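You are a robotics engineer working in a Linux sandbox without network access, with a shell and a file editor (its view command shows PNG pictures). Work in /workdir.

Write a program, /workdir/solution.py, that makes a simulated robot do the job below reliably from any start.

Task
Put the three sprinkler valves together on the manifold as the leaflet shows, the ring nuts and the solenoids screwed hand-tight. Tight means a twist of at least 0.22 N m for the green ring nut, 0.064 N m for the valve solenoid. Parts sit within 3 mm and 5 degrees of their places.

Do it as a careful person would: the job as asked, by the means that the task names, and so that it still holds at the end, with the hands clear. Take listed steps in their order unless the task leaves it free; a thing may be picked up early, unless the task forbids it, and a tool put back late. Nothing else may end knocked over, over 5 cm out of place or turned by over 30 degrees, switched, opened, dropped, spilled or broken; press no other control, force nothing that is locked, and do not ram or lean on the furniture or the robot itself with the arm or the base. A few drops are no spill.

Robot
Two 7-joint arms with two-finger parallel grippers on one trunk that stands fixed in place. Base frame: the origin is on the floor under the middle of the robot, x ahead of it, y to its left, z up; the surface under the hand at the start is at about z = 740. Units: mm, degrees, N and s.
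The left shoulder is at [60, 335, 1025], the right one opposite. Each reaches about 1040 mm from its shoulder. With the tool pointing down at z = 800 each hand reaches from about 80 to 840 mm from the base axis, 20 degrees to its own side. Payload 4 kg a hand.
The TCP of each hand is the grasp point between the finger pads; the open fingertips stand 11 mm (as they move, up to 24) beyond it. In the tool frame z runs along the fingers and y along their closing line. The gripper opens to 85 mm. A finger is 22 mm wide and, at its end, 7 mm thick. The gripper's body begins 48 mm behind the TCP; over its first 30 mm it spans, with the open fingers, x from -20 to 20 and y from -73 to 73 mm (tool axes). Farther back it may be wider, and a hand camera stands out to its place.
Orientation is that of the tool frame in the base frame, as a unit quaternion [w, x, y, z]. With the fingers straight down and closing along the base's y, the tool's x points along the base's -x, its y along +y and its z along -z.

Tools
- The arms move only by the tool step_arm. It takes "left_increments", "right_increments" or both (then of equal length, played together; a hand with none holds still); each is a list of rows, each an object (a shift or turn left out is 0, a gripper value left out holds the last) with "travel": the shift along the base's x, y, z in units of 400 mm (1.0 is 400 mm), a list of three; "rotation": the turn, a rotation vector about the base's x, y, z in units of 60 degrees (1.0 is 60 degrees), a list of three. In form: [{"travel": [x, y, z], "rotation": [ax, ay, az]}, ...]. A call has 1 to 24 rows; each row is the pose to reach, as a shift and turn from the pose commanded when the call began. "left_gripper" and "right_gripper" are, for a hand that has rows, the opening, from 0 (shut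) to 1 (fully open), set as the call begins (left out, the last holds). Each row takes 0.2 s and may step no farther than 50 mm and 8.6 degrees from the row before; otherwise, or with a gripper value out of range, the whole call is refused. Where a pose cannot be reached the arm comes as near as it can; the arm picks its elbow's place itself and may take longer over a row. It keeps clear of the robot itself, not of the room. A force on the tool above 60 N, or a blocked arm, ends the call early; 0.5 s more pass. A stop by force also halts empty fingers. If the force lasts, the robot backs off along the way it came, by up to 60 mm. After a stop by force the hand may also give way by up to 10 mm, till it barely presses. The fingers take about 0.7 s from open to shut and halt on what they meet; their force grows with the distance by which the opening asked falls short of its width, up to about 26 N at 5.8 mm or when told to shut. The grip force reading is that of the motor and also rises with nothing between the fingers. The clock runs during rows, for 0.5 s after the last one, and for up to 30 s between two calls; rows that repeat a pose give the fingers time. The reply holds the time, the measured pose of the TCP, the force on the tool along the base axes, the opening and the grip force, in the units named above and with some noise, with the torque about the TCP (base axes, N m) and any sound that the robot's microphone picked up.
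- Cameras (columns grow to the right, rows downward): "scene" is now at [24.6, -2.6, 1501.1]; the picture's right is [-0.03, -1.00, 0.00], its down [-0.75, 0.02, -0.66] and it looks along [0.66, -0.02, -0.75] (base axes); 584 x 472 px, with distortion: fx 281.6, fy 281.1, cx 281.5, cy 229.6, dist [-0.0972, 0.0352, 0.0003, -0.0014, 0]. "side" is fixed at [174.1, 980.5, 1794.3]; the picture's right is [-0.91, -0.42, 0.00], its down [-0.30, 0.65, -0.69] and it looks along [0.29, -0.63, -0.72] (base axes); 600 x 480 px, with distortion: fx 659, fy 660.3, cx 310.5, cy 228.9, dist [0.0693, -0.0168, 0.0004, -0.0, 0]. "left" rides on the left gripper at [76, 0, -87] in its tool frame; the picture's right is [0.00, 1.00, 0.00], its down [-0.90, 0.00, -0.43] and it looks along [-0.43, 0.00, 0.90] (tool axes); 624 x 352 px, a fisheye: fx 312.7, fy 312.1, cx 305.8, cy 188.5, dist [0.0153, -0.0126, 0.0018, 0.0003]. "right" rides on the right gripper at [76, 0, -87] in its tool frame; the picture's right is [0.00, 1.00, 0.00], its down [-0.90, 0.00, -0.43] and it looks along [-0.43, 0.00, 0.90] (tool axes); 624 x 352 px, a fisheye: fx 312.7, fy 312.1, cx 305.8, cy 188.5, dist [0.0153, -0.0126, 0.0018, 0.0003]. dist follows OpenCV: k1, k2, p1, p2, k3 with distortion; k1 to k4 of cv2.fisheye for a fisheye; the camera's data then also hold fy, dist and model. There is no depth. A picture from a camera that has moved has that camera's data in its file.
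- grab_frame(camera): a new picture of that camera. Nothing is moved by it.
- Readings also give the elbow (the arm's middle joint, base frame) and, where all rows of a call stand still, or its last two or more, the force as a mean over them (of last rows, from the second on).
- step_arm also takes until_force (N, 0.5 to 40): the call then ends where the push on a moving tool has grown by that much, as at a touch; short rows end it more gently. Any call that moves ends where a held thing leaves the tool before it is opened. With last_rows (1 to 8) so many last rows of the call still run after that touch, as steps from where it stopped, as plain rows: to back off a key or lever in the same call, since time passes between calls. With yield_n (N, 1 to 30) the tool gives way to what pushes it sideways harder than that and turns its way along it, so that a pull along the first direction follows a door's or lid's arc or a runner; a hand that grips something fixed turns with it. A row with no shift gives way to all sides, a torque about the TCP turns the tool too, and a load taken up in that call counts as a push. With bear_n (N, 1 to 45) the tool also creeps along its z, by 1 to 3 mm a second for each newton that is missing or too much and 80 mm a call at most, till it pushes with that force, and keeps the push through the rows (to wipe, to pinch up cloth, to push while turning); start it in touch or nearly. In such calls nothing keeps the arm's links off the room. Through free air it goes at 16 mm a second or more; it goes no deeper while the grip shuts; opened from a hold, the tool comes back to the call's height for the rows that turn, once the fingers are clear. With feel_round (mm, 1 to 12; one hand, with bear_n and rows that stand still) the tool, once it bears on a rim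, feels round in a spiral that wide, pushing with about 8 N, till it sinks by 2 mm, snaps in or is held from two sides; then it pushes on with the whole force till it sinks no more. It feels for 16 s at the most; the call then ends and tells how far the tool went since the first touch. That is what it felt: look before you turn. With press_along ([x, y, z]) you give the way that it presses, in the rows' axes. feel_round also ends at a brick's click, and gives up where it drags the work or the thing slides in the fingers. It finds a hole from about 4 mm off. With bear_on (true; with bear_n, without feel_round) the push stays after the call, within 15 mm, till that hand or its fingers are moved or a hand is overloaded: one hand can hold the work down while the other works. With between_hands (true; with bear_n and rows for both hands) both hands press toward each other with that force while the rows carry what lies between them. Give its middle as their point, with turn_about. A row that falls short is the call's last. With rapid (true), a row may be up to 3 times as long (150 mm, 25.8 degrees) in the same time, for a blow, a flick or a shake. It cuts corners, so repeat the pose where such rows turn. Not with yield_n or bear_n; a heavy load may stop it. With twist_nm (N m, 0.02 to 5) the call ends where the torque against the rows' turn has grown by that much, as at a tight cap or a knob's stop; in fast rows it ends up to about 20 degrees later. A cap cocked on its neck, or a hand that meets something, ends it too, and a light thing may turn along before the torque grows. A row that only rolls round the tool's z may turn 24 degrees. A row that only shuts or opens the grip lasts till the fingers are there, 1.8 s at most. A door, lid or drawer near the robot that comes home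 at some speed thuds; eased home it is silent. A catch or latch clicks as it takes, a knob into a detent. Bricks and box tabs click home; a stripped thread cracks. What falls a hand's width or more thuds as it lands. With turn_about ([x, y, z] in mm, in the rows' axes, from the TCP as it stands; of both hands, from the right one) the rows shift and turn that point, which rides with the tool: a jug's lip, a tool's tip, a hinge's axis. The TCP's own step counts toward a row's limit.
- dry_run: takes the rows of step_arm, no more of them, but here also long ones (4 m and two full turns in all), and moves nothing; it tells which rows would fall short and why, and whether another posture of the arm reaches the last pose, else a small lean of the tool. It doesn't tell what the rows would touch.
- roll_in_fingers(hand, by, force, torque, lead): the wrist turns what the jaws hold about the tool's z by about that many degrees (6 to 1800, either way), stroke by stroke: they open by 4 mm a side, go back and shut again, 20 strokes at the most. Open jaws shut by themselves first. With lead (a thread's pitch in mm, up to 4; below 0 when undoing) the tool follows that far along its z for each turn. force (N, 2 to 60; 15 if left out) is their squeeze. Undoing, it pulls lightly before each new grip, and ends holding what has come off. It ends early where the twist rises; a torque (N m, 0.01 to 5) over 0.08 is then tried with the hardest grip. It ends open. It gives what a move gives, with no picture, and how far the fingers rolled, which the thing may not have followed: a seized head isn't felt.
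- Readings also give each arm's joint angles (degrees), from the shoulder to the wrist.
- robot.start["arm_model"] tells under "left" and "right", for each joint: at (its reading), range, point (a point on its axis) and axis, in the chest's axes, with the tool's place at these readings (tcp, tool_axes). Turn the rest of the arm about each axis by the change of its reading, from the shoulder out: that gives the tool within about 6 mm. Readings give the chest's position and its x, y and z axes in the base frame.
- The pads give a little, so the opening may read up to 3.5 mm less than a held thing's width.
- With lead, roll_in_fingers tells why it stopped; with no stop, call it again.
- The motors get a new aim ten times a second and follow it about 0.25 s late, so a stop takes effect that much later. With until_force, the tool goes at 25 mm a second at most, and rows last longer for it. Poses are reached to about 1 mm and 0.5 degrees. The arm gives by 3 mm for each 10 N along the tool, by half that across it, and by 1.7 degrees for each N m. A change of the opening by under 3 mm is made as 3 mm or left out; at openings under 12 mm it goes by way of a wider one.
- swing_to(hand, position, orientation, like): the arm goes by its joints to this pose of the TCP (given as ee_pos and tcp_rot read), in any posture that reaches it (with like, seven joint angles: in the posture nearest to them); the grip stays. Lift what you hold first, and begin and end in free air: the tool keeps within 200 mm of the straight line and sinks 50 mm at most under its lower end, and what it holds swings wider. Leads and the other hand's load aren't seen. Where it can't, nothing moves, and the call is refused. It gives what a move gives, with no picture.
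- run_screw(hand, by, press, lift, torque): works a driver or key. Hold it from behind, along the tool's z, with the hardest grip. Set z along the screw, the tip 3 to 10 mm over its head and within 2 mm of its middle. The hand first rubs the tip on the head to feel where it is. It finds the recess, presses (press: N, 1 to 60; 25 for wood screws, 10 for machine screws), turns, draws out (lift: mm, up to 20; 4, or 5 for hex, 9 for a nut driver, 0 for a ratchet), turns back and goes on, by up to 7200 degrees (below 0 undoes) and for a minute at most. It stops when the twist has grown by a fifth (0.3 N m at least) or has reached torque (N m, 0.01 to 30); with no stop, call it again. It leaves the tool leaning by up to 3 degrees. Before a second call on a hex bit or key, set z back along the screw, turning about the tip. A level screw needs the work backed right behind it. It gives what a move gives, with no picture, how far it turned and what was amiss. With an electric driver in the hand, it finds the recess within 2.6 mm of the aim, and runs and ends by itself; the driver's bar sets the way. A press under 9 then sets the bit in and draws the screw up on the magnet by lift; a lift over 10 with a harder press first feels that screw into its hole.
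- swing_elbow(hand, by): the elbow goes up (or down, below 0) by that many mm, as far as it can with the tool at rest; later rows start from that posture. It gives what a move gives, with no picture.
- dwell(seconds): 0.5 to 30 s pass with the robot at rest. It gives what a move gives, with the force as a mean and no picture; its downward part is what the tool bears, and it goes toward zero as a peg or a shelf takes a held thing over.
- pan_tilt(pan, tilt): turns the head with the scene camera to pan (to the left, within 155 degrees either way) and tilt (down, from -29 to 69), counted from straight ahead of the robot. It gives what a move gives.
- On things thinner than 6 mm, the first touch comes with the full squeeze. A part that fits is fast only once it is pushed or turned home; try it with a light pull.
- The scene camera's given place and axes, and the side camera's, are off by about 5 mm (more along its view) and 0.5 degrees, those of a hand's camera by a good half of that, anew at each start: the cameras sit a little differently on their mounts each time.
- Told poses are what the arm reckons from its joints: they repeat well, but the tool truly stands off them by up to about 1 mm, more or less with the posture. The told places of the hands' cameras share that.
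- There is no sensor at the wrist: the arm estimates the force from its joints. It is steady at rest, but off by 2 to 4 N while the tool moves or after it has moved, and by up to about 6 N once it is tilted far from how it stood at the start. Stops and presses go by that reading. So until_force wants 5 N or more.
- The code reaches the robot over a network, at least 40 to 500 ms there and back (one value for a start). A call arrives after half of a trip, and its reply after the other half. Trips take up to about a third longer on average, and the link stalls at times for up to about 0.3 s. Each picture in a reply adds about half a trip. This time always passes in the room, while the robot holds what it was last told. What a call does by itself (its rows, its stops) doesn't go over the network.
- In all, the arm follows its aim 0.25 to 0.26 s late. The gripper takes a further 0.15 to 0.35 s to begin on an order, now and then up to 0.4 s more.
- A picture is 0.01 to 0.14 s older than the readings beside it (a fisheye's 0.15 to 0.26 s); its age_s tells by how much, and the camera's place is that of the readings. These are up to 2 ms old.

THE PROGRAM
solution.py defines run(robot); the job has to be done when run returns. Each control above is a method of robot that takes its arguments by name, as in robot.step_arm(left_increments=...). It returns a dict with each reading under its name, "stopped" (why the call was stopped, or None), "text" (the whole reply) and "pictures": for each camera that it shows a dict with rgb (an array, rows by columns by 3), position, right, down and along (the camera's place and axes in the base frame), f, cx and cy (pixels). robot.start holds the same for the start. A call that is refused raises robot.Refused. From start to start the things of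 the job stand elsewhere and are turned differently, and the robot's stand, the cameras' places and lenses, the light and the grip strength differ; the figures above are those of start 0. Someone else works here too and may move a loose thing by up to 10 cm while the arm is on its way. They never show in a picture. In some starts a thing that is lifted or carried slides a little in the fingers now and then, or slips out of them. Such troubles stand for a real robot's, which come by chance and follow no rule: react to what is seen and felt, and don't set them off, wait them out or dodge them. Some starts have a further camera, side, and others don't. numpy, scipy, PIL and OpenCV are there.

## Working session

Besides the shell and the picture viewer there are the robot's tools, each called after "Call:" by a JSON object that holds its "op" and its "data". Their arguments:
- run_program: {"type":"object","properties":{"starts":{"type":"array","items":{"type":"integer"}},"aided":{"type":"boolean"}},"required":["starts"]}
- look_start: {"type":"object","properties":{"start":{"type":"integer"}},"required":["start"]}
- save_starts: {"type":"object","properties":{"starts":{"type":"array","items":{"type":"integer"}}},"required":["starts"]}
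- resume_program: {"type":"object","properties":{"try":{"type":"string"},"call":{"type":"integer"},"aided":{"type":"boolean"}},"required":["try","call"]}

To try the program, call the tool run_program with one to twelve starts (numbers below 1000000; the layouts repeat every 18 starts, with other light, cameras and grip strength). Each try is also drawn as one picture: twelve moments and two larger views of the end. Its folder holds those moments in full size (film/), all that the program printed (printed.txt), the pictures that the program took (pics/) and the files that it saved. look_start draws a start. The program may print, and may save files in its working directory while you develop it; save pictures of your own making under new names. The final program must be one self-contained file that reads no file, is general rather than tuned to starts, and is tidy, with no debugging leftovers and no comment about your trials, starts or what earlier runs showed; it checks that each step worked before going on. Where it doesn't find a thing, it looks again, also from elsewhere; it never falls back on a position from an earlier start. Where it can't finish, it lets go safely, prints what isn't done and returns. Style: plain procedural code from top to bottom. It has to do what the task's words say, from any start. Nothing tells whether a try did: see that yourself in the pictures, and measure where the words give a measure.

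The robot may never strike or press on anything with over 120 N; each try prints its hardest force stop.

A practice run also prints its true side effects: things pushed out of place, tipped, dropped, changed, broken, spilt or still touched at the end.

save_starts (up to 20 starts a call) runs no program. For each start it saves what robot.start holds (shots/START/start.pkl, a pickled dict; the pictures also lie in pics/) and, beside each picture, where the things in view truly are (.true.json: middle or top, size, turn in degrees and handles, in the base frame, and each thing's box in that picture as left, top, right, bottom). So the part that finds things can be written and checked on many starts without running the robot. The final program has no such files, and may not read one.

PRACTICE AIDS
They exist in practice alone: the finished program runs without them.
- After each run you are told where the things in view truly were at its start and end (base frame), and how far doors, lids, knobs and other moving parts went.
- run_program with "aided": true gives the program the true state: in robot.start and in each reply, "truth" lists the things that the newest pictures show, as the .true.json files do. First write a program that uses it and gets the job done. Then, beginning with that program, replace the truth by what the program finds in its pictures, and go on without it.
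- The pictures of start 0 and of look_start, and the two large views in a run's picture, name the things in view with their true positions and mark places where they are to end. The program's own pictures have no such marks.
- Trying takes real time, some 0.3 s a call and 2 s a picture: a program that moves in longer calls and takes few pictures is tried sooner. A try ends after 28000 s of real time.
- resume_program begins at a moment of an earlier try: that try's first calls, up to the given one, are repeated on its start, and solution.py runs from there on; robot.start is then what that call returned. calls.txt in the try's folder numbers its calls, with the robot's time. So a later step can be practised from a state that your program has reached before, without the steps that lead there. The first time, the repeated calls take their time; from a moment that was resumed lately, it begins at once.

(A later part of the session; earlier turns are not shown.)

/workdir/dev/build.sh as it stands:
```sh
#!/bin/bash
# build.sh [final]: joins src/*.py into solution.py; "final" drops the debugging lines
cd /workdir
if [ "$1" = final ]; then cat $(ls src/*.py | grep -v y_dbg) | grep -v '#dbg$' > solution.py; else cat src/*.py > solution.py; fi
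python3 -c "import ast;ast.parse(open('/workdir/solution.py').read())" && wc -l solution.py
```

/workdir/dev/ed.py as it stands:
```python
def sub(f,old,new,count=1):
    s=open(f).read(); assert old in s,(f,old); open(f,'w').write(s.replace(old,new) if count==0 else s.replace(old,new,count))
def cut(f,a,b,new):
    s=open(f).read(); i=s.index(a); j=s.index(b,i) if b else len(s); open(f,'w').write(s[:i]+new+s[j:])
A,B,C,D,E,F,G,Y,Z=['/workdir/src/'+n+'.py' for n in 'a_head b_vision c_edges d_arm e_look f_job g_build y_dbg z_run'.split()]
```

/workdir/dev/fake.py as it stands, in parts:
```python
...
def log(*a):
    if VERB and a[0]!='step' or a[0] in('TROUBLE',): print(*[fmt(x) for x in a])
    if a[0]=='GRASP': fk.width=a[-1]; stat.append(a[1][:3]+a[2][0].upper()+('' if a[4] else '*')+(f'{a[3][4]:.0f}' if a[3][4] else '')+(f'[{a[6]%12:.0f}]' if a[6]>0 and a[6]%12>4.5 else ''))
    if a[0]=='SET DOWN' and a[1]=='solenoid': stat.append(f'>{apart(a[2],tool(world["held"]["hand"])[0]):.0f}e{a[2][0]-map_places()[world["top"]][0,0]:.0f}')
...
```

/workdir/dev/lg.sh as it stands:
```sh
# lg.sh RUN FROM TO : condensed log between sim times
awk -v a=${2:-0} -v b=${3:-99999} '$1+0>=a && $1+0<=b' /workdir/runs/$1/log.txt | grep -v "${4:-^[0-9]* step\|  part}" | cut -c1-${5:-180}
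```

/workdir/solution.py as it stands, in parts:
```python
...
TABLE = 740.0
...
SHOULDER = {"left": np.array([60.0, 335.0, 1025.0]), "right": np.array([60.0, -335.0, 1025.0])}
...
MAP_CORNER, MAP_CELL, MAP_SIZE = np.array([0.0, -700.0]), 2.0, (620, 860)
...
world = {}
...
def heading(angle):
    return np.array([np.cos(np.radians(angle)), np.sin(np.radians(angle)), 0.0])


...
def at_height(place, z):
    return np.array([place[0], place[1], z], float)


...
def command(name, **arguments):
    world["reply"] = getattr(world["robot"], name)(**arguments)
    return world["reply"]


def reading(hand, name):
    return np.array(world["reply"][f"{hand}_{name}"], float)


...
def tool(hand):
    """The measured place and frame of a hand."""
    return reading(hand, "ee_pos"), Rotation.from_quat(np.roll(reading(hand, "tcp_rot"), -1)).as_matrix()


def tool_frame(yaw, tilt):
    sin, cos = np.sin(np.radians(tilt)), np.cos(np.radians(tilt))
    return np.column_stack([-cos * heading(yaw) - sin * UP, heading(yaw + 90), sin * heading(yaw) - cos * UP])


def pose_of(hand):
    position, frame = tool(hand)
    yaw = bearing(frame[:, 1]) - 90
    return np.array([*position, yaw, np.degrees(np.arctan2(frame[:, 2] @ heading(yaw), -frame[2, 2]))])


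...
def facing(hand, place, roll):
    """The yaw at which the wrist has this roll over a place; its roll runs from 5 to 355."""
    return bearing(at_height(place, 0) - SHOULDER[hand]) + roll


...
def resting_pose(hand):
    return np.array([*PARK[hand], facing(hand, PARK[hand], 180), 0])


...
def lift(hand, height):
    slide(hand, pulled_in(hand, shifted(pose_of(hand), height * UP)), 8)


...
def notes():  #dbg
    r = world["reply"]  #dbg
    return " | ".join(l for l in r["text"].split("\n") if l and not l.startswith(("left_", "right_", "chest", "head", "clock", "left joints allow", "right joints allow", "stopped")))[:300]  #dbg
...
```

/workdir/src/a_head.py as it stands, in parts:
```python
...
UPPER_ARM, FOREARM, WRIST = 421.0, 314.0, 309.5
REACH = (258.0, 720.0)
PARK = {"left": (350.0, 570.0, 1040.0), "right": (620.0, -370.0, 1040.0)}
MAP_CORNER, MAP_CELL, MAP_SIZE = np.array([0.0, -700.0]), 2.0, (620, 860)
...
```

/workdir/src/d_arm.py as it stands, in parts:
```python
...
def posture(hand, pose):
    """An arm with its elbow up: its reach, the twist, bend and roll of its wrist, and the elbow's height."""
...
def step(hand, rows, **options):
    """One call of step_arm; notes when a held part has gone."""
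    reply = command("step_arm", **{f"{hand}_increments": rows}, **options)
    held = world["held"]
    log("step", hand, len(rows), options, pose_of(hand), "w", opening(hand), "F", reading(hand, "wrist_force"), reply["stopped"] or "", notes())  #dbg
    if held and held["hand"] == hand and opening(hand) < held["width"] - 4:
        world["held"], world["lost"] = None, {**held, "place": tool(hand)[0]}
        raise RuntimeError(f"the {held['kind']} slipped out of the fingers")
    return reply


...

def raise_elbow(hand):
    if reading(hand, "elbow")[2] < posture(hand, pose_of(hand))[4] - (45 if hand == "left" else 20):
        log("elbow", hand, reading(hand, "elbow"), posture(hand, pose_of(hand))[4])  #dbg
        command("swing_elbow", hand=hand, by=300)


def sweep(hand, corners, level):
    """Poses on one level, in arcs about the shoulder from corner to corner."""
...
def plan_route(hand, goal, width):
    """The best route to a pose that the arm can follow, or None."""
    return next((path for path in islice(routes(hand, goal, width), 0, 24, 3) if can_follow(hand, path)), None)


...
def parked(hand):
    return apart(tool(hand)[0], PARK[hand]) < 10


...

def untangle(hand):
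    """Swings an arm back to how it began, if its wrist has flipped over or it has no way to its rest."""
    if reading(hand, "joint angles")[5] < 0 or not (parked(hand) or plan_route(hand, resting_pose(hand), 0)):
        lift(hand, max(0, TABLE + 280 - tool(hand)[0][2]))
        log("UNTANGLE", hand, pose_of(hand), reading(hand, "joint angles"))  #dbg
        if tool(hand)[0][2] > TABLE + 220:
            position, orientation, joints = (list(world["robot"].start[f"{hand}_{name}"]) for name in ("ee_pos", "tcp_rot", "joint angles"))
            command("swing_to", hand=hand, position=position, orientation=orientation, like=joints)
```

```bash
cd /workdir; grep -n "step right\|elbow right" runs/029_start153/log.txt | cut -c1-150 | head -30; grep -h "UNTANGLE" runs/*/log.txt | head -20; grep -h "rolled" runs/02[79]_*/log.txt | sed 's/.*\] \[\(.*\)\] .*/\1/' | awk '{print int($1/30)*30, int($3/30)*30}' | sort | uniq -c | sort -rn | head -20
```

```text
2:0 elbow right [ 184.8 -550.1 1360.9] 1442.78
3:7 step right 22 {right_gripper: 1.00} [ 385.1 -230.5 1076.4 -145.6    0.1] w 85.30 F [ 0.8 -3.2  1. ]  
4:9 step right 6 {right_gripper: 1.00} [ 380.7 -219.8 1060.3 -160.4   -0.2] w 85.30 F [-1.  -1.2  0.7]  
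6:13 step right 16 {right_gripper: 1.00} [ 619.7 -170.5 1060.  -163.6  -22. ] w 85.30 F [ 0.8  0.  -0.1]  
8:17 step right 15 {right_gripper: 1.00} [ 619.8 -370.1 1039.7 -183.7    0.3] w 85.30 F [ 0.9 -0.6  1.7]  
875 UNTANGLE left [ 417.4  -85.3 1020.3 -149.8  -62.1] [  85.3   44.7   14.2   76.5 -130.2  -83.8   59.4]
1277 UNTANGLE left [ 424.6 -200.2  876.8 -150.   -42.2] [ 88.8  65.5  43.1  52.    3.6  75.  -96.9]
1281 UNTANGLE left [ 424.5 -200.2  876.6 -150.   -42.2] [ 88.8  65.6  43.1  52.    3.6  75.1 -96.9]
1285 UNTANGLE left [ 424.5 -200.2  876.6 -150.   -42.2] [ 88.8  65.6  43.1  52.    3.6  75.  -96.9]
1290 UNTANGLE left [ 424.5 -200.2  876.6 -150.   -42.2] [ 88.8  65.6  43.1  52.    3.6  75.1 -96.9]
1294 UNTANGLE left [ 424.5 -200.2  876.6 -150.   -42.2] [ 88.8  65.6  43.1  52.    3.6  75.  -96.9]
1298 UNTANGLE left [ 424.5 -200.2  876.6 -150.   -42.2] [ 88.8  65.6  43.1  52.    3.6  75.1 -96.9]
1303 UNTANGLE left [ 424.5 -200.2  876.6 -150.   -42.2] [ 88.8  65.6  43.1  52.    3.6  75.1 -96.9]
1307 UNTANGLE left [ 424.6 -200.2  876.6 -150.   -42.2] [ 88.8  65.6  43.1  52.    3.6  75.  -96.9]
1311 UNTANGLE left [ 424.5 -200.2  876.6 -150.   -42.2] [ 88.8  65.6  43.1  52.    3.6  75.  -96.9]
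1316 UNTANGLE left [ 424.5 -200.2  876.6 -150.   -42.2] [ 88.8  65.6  43.1  52.    3.6  75.1 -96.9]
1320 UNTANGLE left [ 424.6 -200.2  876.6 -150.   -42.2] [ 88.8  65.6  43.1  52.    3.6  75.1 -96.9]
1324 UNTANGLE left [ 424.5 -200.2  876.6 -150.   -42.2] [ 88.8  65.6  43.1  52.    3.6  75.  -96.9]
1328 UNTANGLE left [ 424.5 -200.2  876.6 -150.   -42.2] [ 88.8  65.6  43.1  52.    3.6  75.1 -96.9]
291 UNTANGLE left [ 383.2 -511.  1019.6   89.7  -68.5] [ 44.2  63.1 -41.9  55.3 -25.3  11.5  67.6]
1274 UNTANGLE left [ 441.8 -156.9  938.3 -150.1  -61.9] [  95.5   66.    47.6   60.    19.4   74.9 -104.1]
1278 UNTANGLE left [ 441.8 -156.7  937.9 -150.   -62. ] [  95.5   66.    47.6   60.    19.5   74.9 -104.2]
1282 UNTANGLE left [ 441.7 -156.7  937.9 -150.   -62. ] [  95.5   66.    47.6   60.    19.5   74.9 -104.2]
1286 UNTANGLE left [ 441.7 -156.7  937.9 -150.   -62. ] [  95.5   66.    47.6   60.    19.5   74.9 -104.2]
1290 UNTANGLE left [ 441.7 -156.7  937.9 -150.   -62. ] [  95.5   66.    47.6   60.    19.5   74.9 -104.2]
     61 0 -30
     51 0 0
      3 0 -60
      2 30 0
      2 -30 -30
      1 -30 -60
```

```bash
cd /workdir; awk '$2>209 && $2<216' runs/029_start150/calls.txt | head; awk '$2>15 && $2<19' runs/029_start153/calls.txt | head
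cat > /tmp/h_swing.py <<'E'

def run(robot):
    world.clear()
    world.update({"robot": robot, "reply": robot.start, "mount": {}, "table colour": {}, "parts": [], "held": None, "lost": None,
                  "built": [0, 0, 0], "tight": [], "bare": np.zeros(MAP_SIZE, bool), "surveys": 0, "failed": [], "upset": set()})
    for hand in SHOULDER:
        print(hand, pose_of(hand), reading(hand, "joint angles"), reading(hand, "elbow"))
        if reading(hand, "joint angles")[1] < 0:
            lift(hand, max(0, TABLE + 280 - tool(hand)[0][2]))
            print("lifted", pose_of(hand), reading(hand, "joint angles"))
            here = pose_of(hand)
            near = np.array([*at_height(SHOULDER[hand] + 420 * heading(facing(hand, here, 0)), 1040), facing(hand, here, 180), 0])
            for name, pose in (("rest", resting_pose(hand)), ("near", near), ("here", here)):
                quat = np.roll(Rotation.from_matrix(tool_frame(*pose[3:])).as_quat(), 1)
                try:
                    t0 = world["reply"]["clock"]
                    r = command("swing_to", hand=hand, position=pose[:3].tolist(), orientation=quat.tolist(), like=[0, 30, -30, 80, 0, 80, 0])
                    print(name, "ok", r["clock"] - t0, pose_of(hand), reading(hand, "joint angles"), r["stopped"], notes())
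                    if reading(hand, "joint angles")[1] > 0: break
                except robot.Refused as e:
                    print(name, "refused", e)
E
cat src/*.py /tmp/h_swing.py > solution.py; python3 -c "import solution"
```

```text
146 210.6 s step_arm
147 210.8 s dry_run
148 210.9 s dry_run
149 213.3 s step_arm
150 213.4 s grab_frame
14 17.1 s step_arm
15 17.2 s dry_run
16 17.3 s dry_run
```

Call:
{"op": "resume_program", "data": {"try": "runs/029_start153", "call": 14}}

```text
start 153: the program ran to its end; ended at 26 s after 2 calls; force stops 0; side effects: none; picture: runs/030_start153/film.png
truly, at the start (base frame, mm): sprinkler manifold middle [571.0, 20.0, 773.0], turned -89.0 degrees; valve diaphragm middle [509.0, 362.0, 753.0], turned 31.0 degrees; valve spring middle [643.0, 294.0, 749.0], turned -17.0 degrees; valve bonnet middle [314.0, -101.0, 756.0], turned -112.0 degrees; valve diaphragm middle [438.0, -10.0, 753.0], turned 32.0 degrees; valve spring middle [429.0, 111.0, 749.0], turned 172.0 degrees; valve bonnet middle [295.0, -384.0, 756.0], turned -122.0 degrees; valve diaphragm middle [608.0, 368.0, 753.0], turned 56.0 degrees; valve spring middle [532.0, 225.0, 749.0], turned -32.0 degrees; valve bonnet middle [633.0, -191.0, 756.0], turned 110.0 degrees; green ring nut middle [390.0, -311.0, 749.0], turned -159.0 degrees; valve solenoid middle [280.0, 265.0, 754.0], turned 45.0 degrees; green ring nut middle [477.0, -326.0, 749.0], turned 172.0 degrees; valve solenoid middle [266.0, 167.0, 754.0], turned 16.0 degrees; green ring nut middle [415.0, -121.0, 749.0], turned -54.0 degrees; valve solenoid middle [354.0, -236.0, 754.0], turned -159.0 degrees
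truly, at the end (base frame, mm): sprinkler manifold middle [571.0, 20.0, 773.0], turned -89.0 degrees; valve diaphragm middle [509.0, 362.0, 753.0], turned 31.0 degrees; valve spring middle [643.0, 294.0, 749.0], turned -17.0 degrees; valve bonnet middle [314.0, -101.0, 756.0], turned -112.0 degrees; valve diaphragm middle [438.0, -10.0, 753.0], turned 32.0 degrees; valve spring middle [429.0, 111.0, 749.0], turned 172.0 degrees; valve bonnet middle [295.0, -384.0, 756.0], turned -122.0 degrees; valve diaphragm middle [608.0, 368.0, 753.0], turned 56.0 degrees; valve spring middle [532.0, 225.0, 749.0], turned -32.0 degrees; valve bonnet middle [633.0, -191.0, 756.0], turned 110.0 degrees; green ring nut middle [390.0, -311.0, 749.0], turned -159.0 degrees; valve solenoid middle [280.0, 265.0, 754.0], turned 45.0 degrees; green ring nut middle [477.0, -326.0, 749.0], turned 172.0 degrees; valve solenoid middle [266.0, 167.0, 754.0], turned 16.0 degrees; green ring nut middle [415.0, -121.0, 749.0], turned -54.0 degrees; valve solenoid middle [354.0, -236.0, 754.0], turned -159.0 degrees
left [ 375.9   16.2 1045.1    0.1    0.1] [ 42.9  19.2  -2.4  83.2   0.8  77.5 134.5] [ 165.   240.  1421.9]
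right [ 619.7 -370.2 1039.5 -183.7    0.3] [155.1 -40.7 137.6  57.7  26.1  90.2 -13.4] [ 312.9 -428.9 1346.9]
lifted [ 619.7 -370.1 1039.7 -183.7    0.3] [155.1 -40.6 137.6  57.7  26.1  90.2 -13.4]
rest ok 7.899999999999999 [ 620.1 -370.3 1040.  -183.6   -0.1] [-7.1 36.2 -6.2 56.8  3.7 87.1 -1.5] None
```

Call:
{"op": "resume_program", "data": {"try": "runs/029_start150", "call": 149}}

```text
start 150: the program ran to its end; ended at 227 s after 2 calls; force stops 0; side effects: none; picture: runs/031_start150/film.png
truly, at the start (base frame, mm): sprinkler manifold middle [607.0, 245.0, 773.0], turned 77.0 degrees; valve diaphragm middle [633.0, 593.0, 753.0], turned 66.0 degrees; valve spring middle [460.0, 600.0, 749.0], turned 164.0 degrees; valve bonnet middle [552.0, 4.0, 756.0], turned 92.0 degrees; valve diaphragm middle [457.0, 461.0, 753.0], turned -170.0 degrees; valve spring middle [724.0, 503.0, 749.0], turned -124.0 degrees; valve bonnet middle [646.0, 3.0, 756.0], turned -59.0 degrees; valve diaphragm middle [550.0, 487.0, 753.0], turned -98.0 degrees; valve spring middle [697.0, 461.0, 749.0], turned 39.0 degrees; valve bonnet middle [391.0, 77.0, 756.0], turned -54.0 degrees; green ring nut middle [472.0, -12.0, 749.0], turned -63.0 degrees; valve solenoid middle [380.0, 416.0, 754.0], turned 14.0 degrees; green ring nut middle [516.0, -179.0, 749.0], turned -22.0 degrees; valve solenoid middle [404.0, 580.0, 754.0], turned -46.0 degrees; green ring nut middle [620.0, -89.0, 749.0], turned 77.0 degrees; valve solenoid middle [351.0, 290.0, 754.0], turned 178.0 degrees
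truly, at the end (base frame, mm): sprinkler manifold middle [608.0, 245.0, 773.0], turned 77.0 degrees; valve diaphragm middle [633.0, 593.0, 753.0], turned 66.0 degrees; valve spring middle [460.0, 600.0, 749.0], turned 164.0 degrees; valve bonnet middle [552.0, 4.0, 756.0], turned 92.0 degrees; valve diaphragm middle [602.0, 150.0, 800.0], turned 153.0 degrees; valve spring middle [603.0, 150.0, 808.0], turned -160.0 degrees; valve bonnet middle [646.0, 3.0, 756.0], turned -59.0 degrees; valve diaphragm middle [550.0, 487.0, 753.0], turned -98.0 degrees; valve spring middle [697.0, 461.0, 749.0], turned 39.0 degrees; valve bonnet middle [601.0, 149.0, 816.0], turned -35.0 degrees; green ring nut middle [472.0, -12.0, 749.0], turned -63.0 degrees; valve solenoid middle [380.0, 416.0, 754.0], turned 14.0 degrees; green ring nut middle [516.0, -179.0, 749.0], turned -22.0 degrees; valve solenoid middle [404.0, 580.0, 754.0], turned -46.0 degrees; green ring nut middle [620.0, -89.0, 749.0], turned 77.0 degrees; valve solenoid middle [351.0, 290.0, 754.0], turned 178.0 degrees
left [ 570.1  157.3  903.5 -195.1   -0. ] [170.1 -46.3 130.4  80.5  35.7  69.5 -28.3] [ 359.   366.  1319.2]
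lifted [ 570.   157.6 1019.5 -195.1    0.4] [170.9 -40.8 126.6  67.2  31.7  86.5 -23.8]
rest ok 10.0 [ 350.4  569.7 1040.1 -141.1   -0.1] [-37.6  10.1   2.7  96.4  -0.6  73.3   1.5] None 
right [ 619.7 -370.  1040.2 -183.3   -0.1] [-6.2 36.  -4.4 57.   2.7 86.9 -0.8] [ 304.9 -362.1 1365.1]
```

```bash
cd /workdir; grep -c "UNTANGLE" runs/*/log.txt | grep -v ":0"; python3 - <<'E'
exec(open('/workdir/dev/ed.py').read())
sub(D,'''def raise_elbow(hand):
    if reading(hand, "elbow")[2] < posture(hand, pose_of(hand))[4] - (45 if hand == "left" else 20):
        log("elbow", hand, reading(hand, "elbow"), posture(hand, pose_of(hand))[4])  #dbg
        command("swing_elbow", hand=hand, by=300)
''','''def raise_elbow(hand):
    """Swings a sunken elbow up, though not to right over the shoulder, where the arm can flip over."""
    height = reading(hand, "elbow")[2]
    if height < min(posture(hand, pose_of(hand))[4] - (45 if hand == "left" else 20), ELBOW_TOP - 30):
        log("elbow", hand, reading(hand, "elbow"), posture(hand, pose_of(hand))[4])  #dbg
        command("swing_elbow", hand=hand, by=min(300, ELBOW_TOP - height))
''')
s=open(D).read()
i=s.index('def untangle(hand):')
s=s[:i]+'''def untangle(hand):
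    """Swings an arm to its rest by its joints, if its shoulder or wrist has flipped over or it has no other way there."""
    rest = resting_pose(hand)
    if reading(hand, "joint angles")[[1, 5]].min() < 0 or not (parked(hand) or plan_route(hand, rest, 0)):
        lift(hand, max(0, TABLE + 280 - tool(hand)[0][2]))
        log("UNTANGLE", hand, pose_of(hand), reading(hand, "joint angles"))  #dbg
        if tool(hand)[0][2] > TABLE + 220:
            orientation = np.roll(Rotation.from_matrix(tool_frame(*rest[3:])).as_quat(), 1)
            command("swing_to", hand=hand, position=rest[:3].tolist(), orientation=orientation.tolist(), like=EASY_JOINTS)
'''
open(D,'w').write(s)
sub(D,'''"F", reading(hand, "wrist_force"), reply["stopped"]''','''"F", reading(hand, "wrist_force"), "J", np.round(reading(hand, "joint angles")).astype(int), reply["stopped"]''')
sub(A,'''REACH = (258.0, 720.0)
''','''REACH, ELBOW_TOP, EASY_JOINTS = (258.0, 720.0), 1412.0, [0, 30, -30, 80, 0, 80, 0]
''')
E
bash dev/build.sh; grep -n "swing_elbow\|swing_to" dev/fake.py | head; bash dev/lg.sh 029_start144 140 330 "VIEW\|part \|guess\|fixture\|step" 250 | head -50; bash dev/lg.sh 029_start147 860 880 "VIEW\|part \|guess\|fixture\|step" 250 | head
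```

```text
runs/024_start76/log.txt:1
runs/024_start78/log.txt:13
runs/024_start82/log.txt:14
runs/027_start123/log.txt:1
runs/028_start129/log.txt:1
1630 solution.py
17:    def swing_elbow(s,**k): return s.r
147 held spring shift -0.00 TRUTH in tool d=[ 1.79  0.06 -0.69] tilt 0
147 on valve 0 diaphragm [569.1 -33.  800. ] [ 0.55 -0.38  0.  ] share 0.60
155 lowered [569.1 -33.  808. ] short -0.30 lateral [-0.25 -0.12]
161 on valve 0 spring [567.3 -33.7 808. ] [-1.78 -0.73  0.  ] share 0.48
161 presence spring 0.94
161 ===== build bonnet 0
161 CHOICE bonnet [345.3 -64.3 756.5] left [345.3 -64.3 775.8 165.    0. ] True 0.02
168 measured bonnet [344.2 -60.  756.5] lean 0.00 0.00 like 0.99 TRUTH d=[ 0.79 -0.01 -0.5 ] tilt 0
168 GRASP bonnet left [344.2 -60.  775.8 165.    0. ] True cost 0.03 opening 52.90
183 TROUBLE the fingers missed the bonnet
183 ===== build bonnet 0
187 CHOICE bonnet [ 398.7 -153.4  756.5] left [ 398.7 -153.4  775.8  165.     0. ] True 0.02
193 measured bonnet [ 401.8 -153.7  756.5] lean 0.00 0.00 like 1.03 TRUTH d=[ 1.16 -0.26 -0.5 ] tilt 0
193 GRASP bonnet left [ 401.8 -153.7  775.8  195.     0. ] True cost 0.19 opening 52.90
211 held bonnet shift -0.00 TRUTH in tool d=[ 0.65 -0.43 -0.5 ] tilt 0
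211 on valve 0 valve [569.  -32.7 795.4] [-0.15  0.24  0.  ] share 0.47
219 lowered [569.  -32.7 816.5] short 0.00 lateral [0.12 0.35]
225 on valve 0 bonnet [569.3 -32.3 816.5] [0.38 0.43 0.  ] share 0.70
225 presence bonnet 0.73
225 ===== build nut 0
225 CHOICE nut [ 412.6 -341.9  749. ] right [ 412.6 -341.9  763.7  180.     0. ] False 13.00
270 elbow right [ 316.1 -196.2 1331. ] 1365.16
272 holder [365.4 100.7  89.5   2.3  -2.   -3.1  -0.1   0.3  -0.5] 1.00
282 measured nut [ 414.3 -340.5  749. ] lean 0.00 0.00 like 0.87 TRUTH d=[-1.31  0.45  0.  ] tilt 0
282 GRASP nut right [ 414.3 -340.5  763.7  180.     0. ] False cost 27.00 opening 78.40
295 SET DOWN nut [ 360.7 -195.6  764.7  210.    -0.1] lean 0.00 (334.45, 0.03, 17.44, 185.17, 1373.57)
311 CHOICE nut [ 360. -196.  749.] left [ 360.  -196.   763.7  120.     0. ] True 0.00
320 DRY (row 15: the arm would meet the other arm; short by 15.0 mm and 1.0 degrees; another posture of the arm reaches the last pose) 18 [-27.2  10.1  15.1  96.8  -2.7  73.5   3.8] [ 345.2 -170.4  834.  -240.     0. ] (592.30, 0.00, 58.57, 180.56, 1
320 DRY (row 15: the arm would meet the other arm; short by 15.0 mm and 1.0 degrees; another posture of the arm reaches the last pose) 18 [-27.2  10.1  15.1  96.8  -2.7  73.5   3.8] [ 345.2 -170.4  834.  -240.     0. ] (592.30, 0.00, 58.57, 180.56, 1
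320 DRY (row 15: the arm would meet the other arm; short by 15.0 mm and 1.0 degrees; another posture of the arm reaches the last pose) 18 [-27.2  10.1  15.1  96.8  -2.7  73.5   3.8] [ 345.2 -170.4  834.  -240.     0. ] (592.30, 0.00, 58.57, 180.56, 1
320 DRY (row 16: the arm would meet the other arm; short by 20.0 mm and 1.0 degrees; another posture of the arm reaches the last pose) 19 [-27.2  10.1  15.1  96.8  -2.7  73.5   3.8] [ 345.2 -170.4  834.  -240.     0. ] (592.30, 0.00, 58.57, 180.56, 1
320 DRY (row 15: the arm would meet the other arm; short by 9.0 mm and 1.0 degrees; another posture of the arm reaches the last pose) 19 [-27.2  10.1  15.1  96.8  -2.7  73.5   3.8] [ 345.2 -170.4  834.  -240.     0. ] (592.30, 0.00, 58.57, 180.56, 13
320 DRY (row 15: the arm would meet the other arm; short by 9.0 mm and 1.0 degrees; another posture of the arm reaches the last pose) 19 [-27.2  10.1  15.1  96.8  -2.7  73.5   3.8] [ 345.2 -170.4  834.  -240.     0. ] (592.30, 0.00, 58.57, 180.56, 13
320 DRY (row 16: the arm would meet the other arm; short by 5.0 mm and 0.0 degrees; another posture of the arm reaches the last pose) 20 [-27.2  10.1  15.1  96.8  -2.7  73.5   3.8] [ 345.2 -170.4  834.  -240.     0. ] (592.30, 0.00, 58.57, 180.56, 13
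320 DRY (row 17: the arm would meet the other arm; short by 70.0 mm and 0.0 degrees; another posture of the arm reaches the last pose) 20 [-27.2  10.1  15.1  96.8  -2.7  73.5   3.8] [ 345.2 -170.4  834.  -240.     0. ] (592.30, 0.00, 58.57, 180.56, 1
320 TROUBLE no clear way for the left hand
320 ===== build nut 0
320 CHOICE nut [ 360. -196.  749.] left [ 360.  -196.   763.7   90.     0. ] True 3.11
860 held bonnet shift -0.00 TRUTH in tool d=[-0.72  0.45  0.9 ] tilt 0
860 on valve 1 valve [450.1 145.4 795.4] [-2.42  0.55  0.  ] share 0.59
868 lowered [450.1 145.4 816.5] short 0.40 lateral [ 0.22 -0.01]
874 on valve 1 bonnet [449.8 145.  816.5] [-0.31 -0.37  0.  ] share 0.70
874 presence bonnet 0.83
874 ===== build bonnet 2
874 CHOICE bonnet [ 312.7 -323.2  756.5] left [ 312.7 -323.2  775.8   60.     0. ] True 4.04
874 DRY (row 11: the arm would meet the other arm; short by 42.0 mm and 4.0 degrees; another posture of the arm reaches the last pose) 16 [  5.5  25.4 -22.  105.2  11.7  51.7  42. ] [ 327.5 -297.6  841.5 -300.     0. ] (698.28, 0.00, 79.23, 127.08, 1
874 DRY (row 11: the arm would meet the other arm; short by 42.0 mm and 4.0 degrees; another posture of the arm reaches the last pose) 16 [  5.5  25.4 -22.  105.2  11.7  51.7  42. ] [ 327.5 -297.6  841.5 -300.     0. ] (698.28, 0.00, 79.23, 127.08, 1
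874 DRY (row 12: the arm would meet the other arm; short by 46.0 mm and 5.0 degrees; another posture of the arm reaches the last pose) 17 [  5.5  25.4 -22.  105.2  11.7  51.7  42. ] [ 327.5 -297.6  841.5 -300.     0. ] (698.28, 0.00, 79.23, 127.08, 1
```

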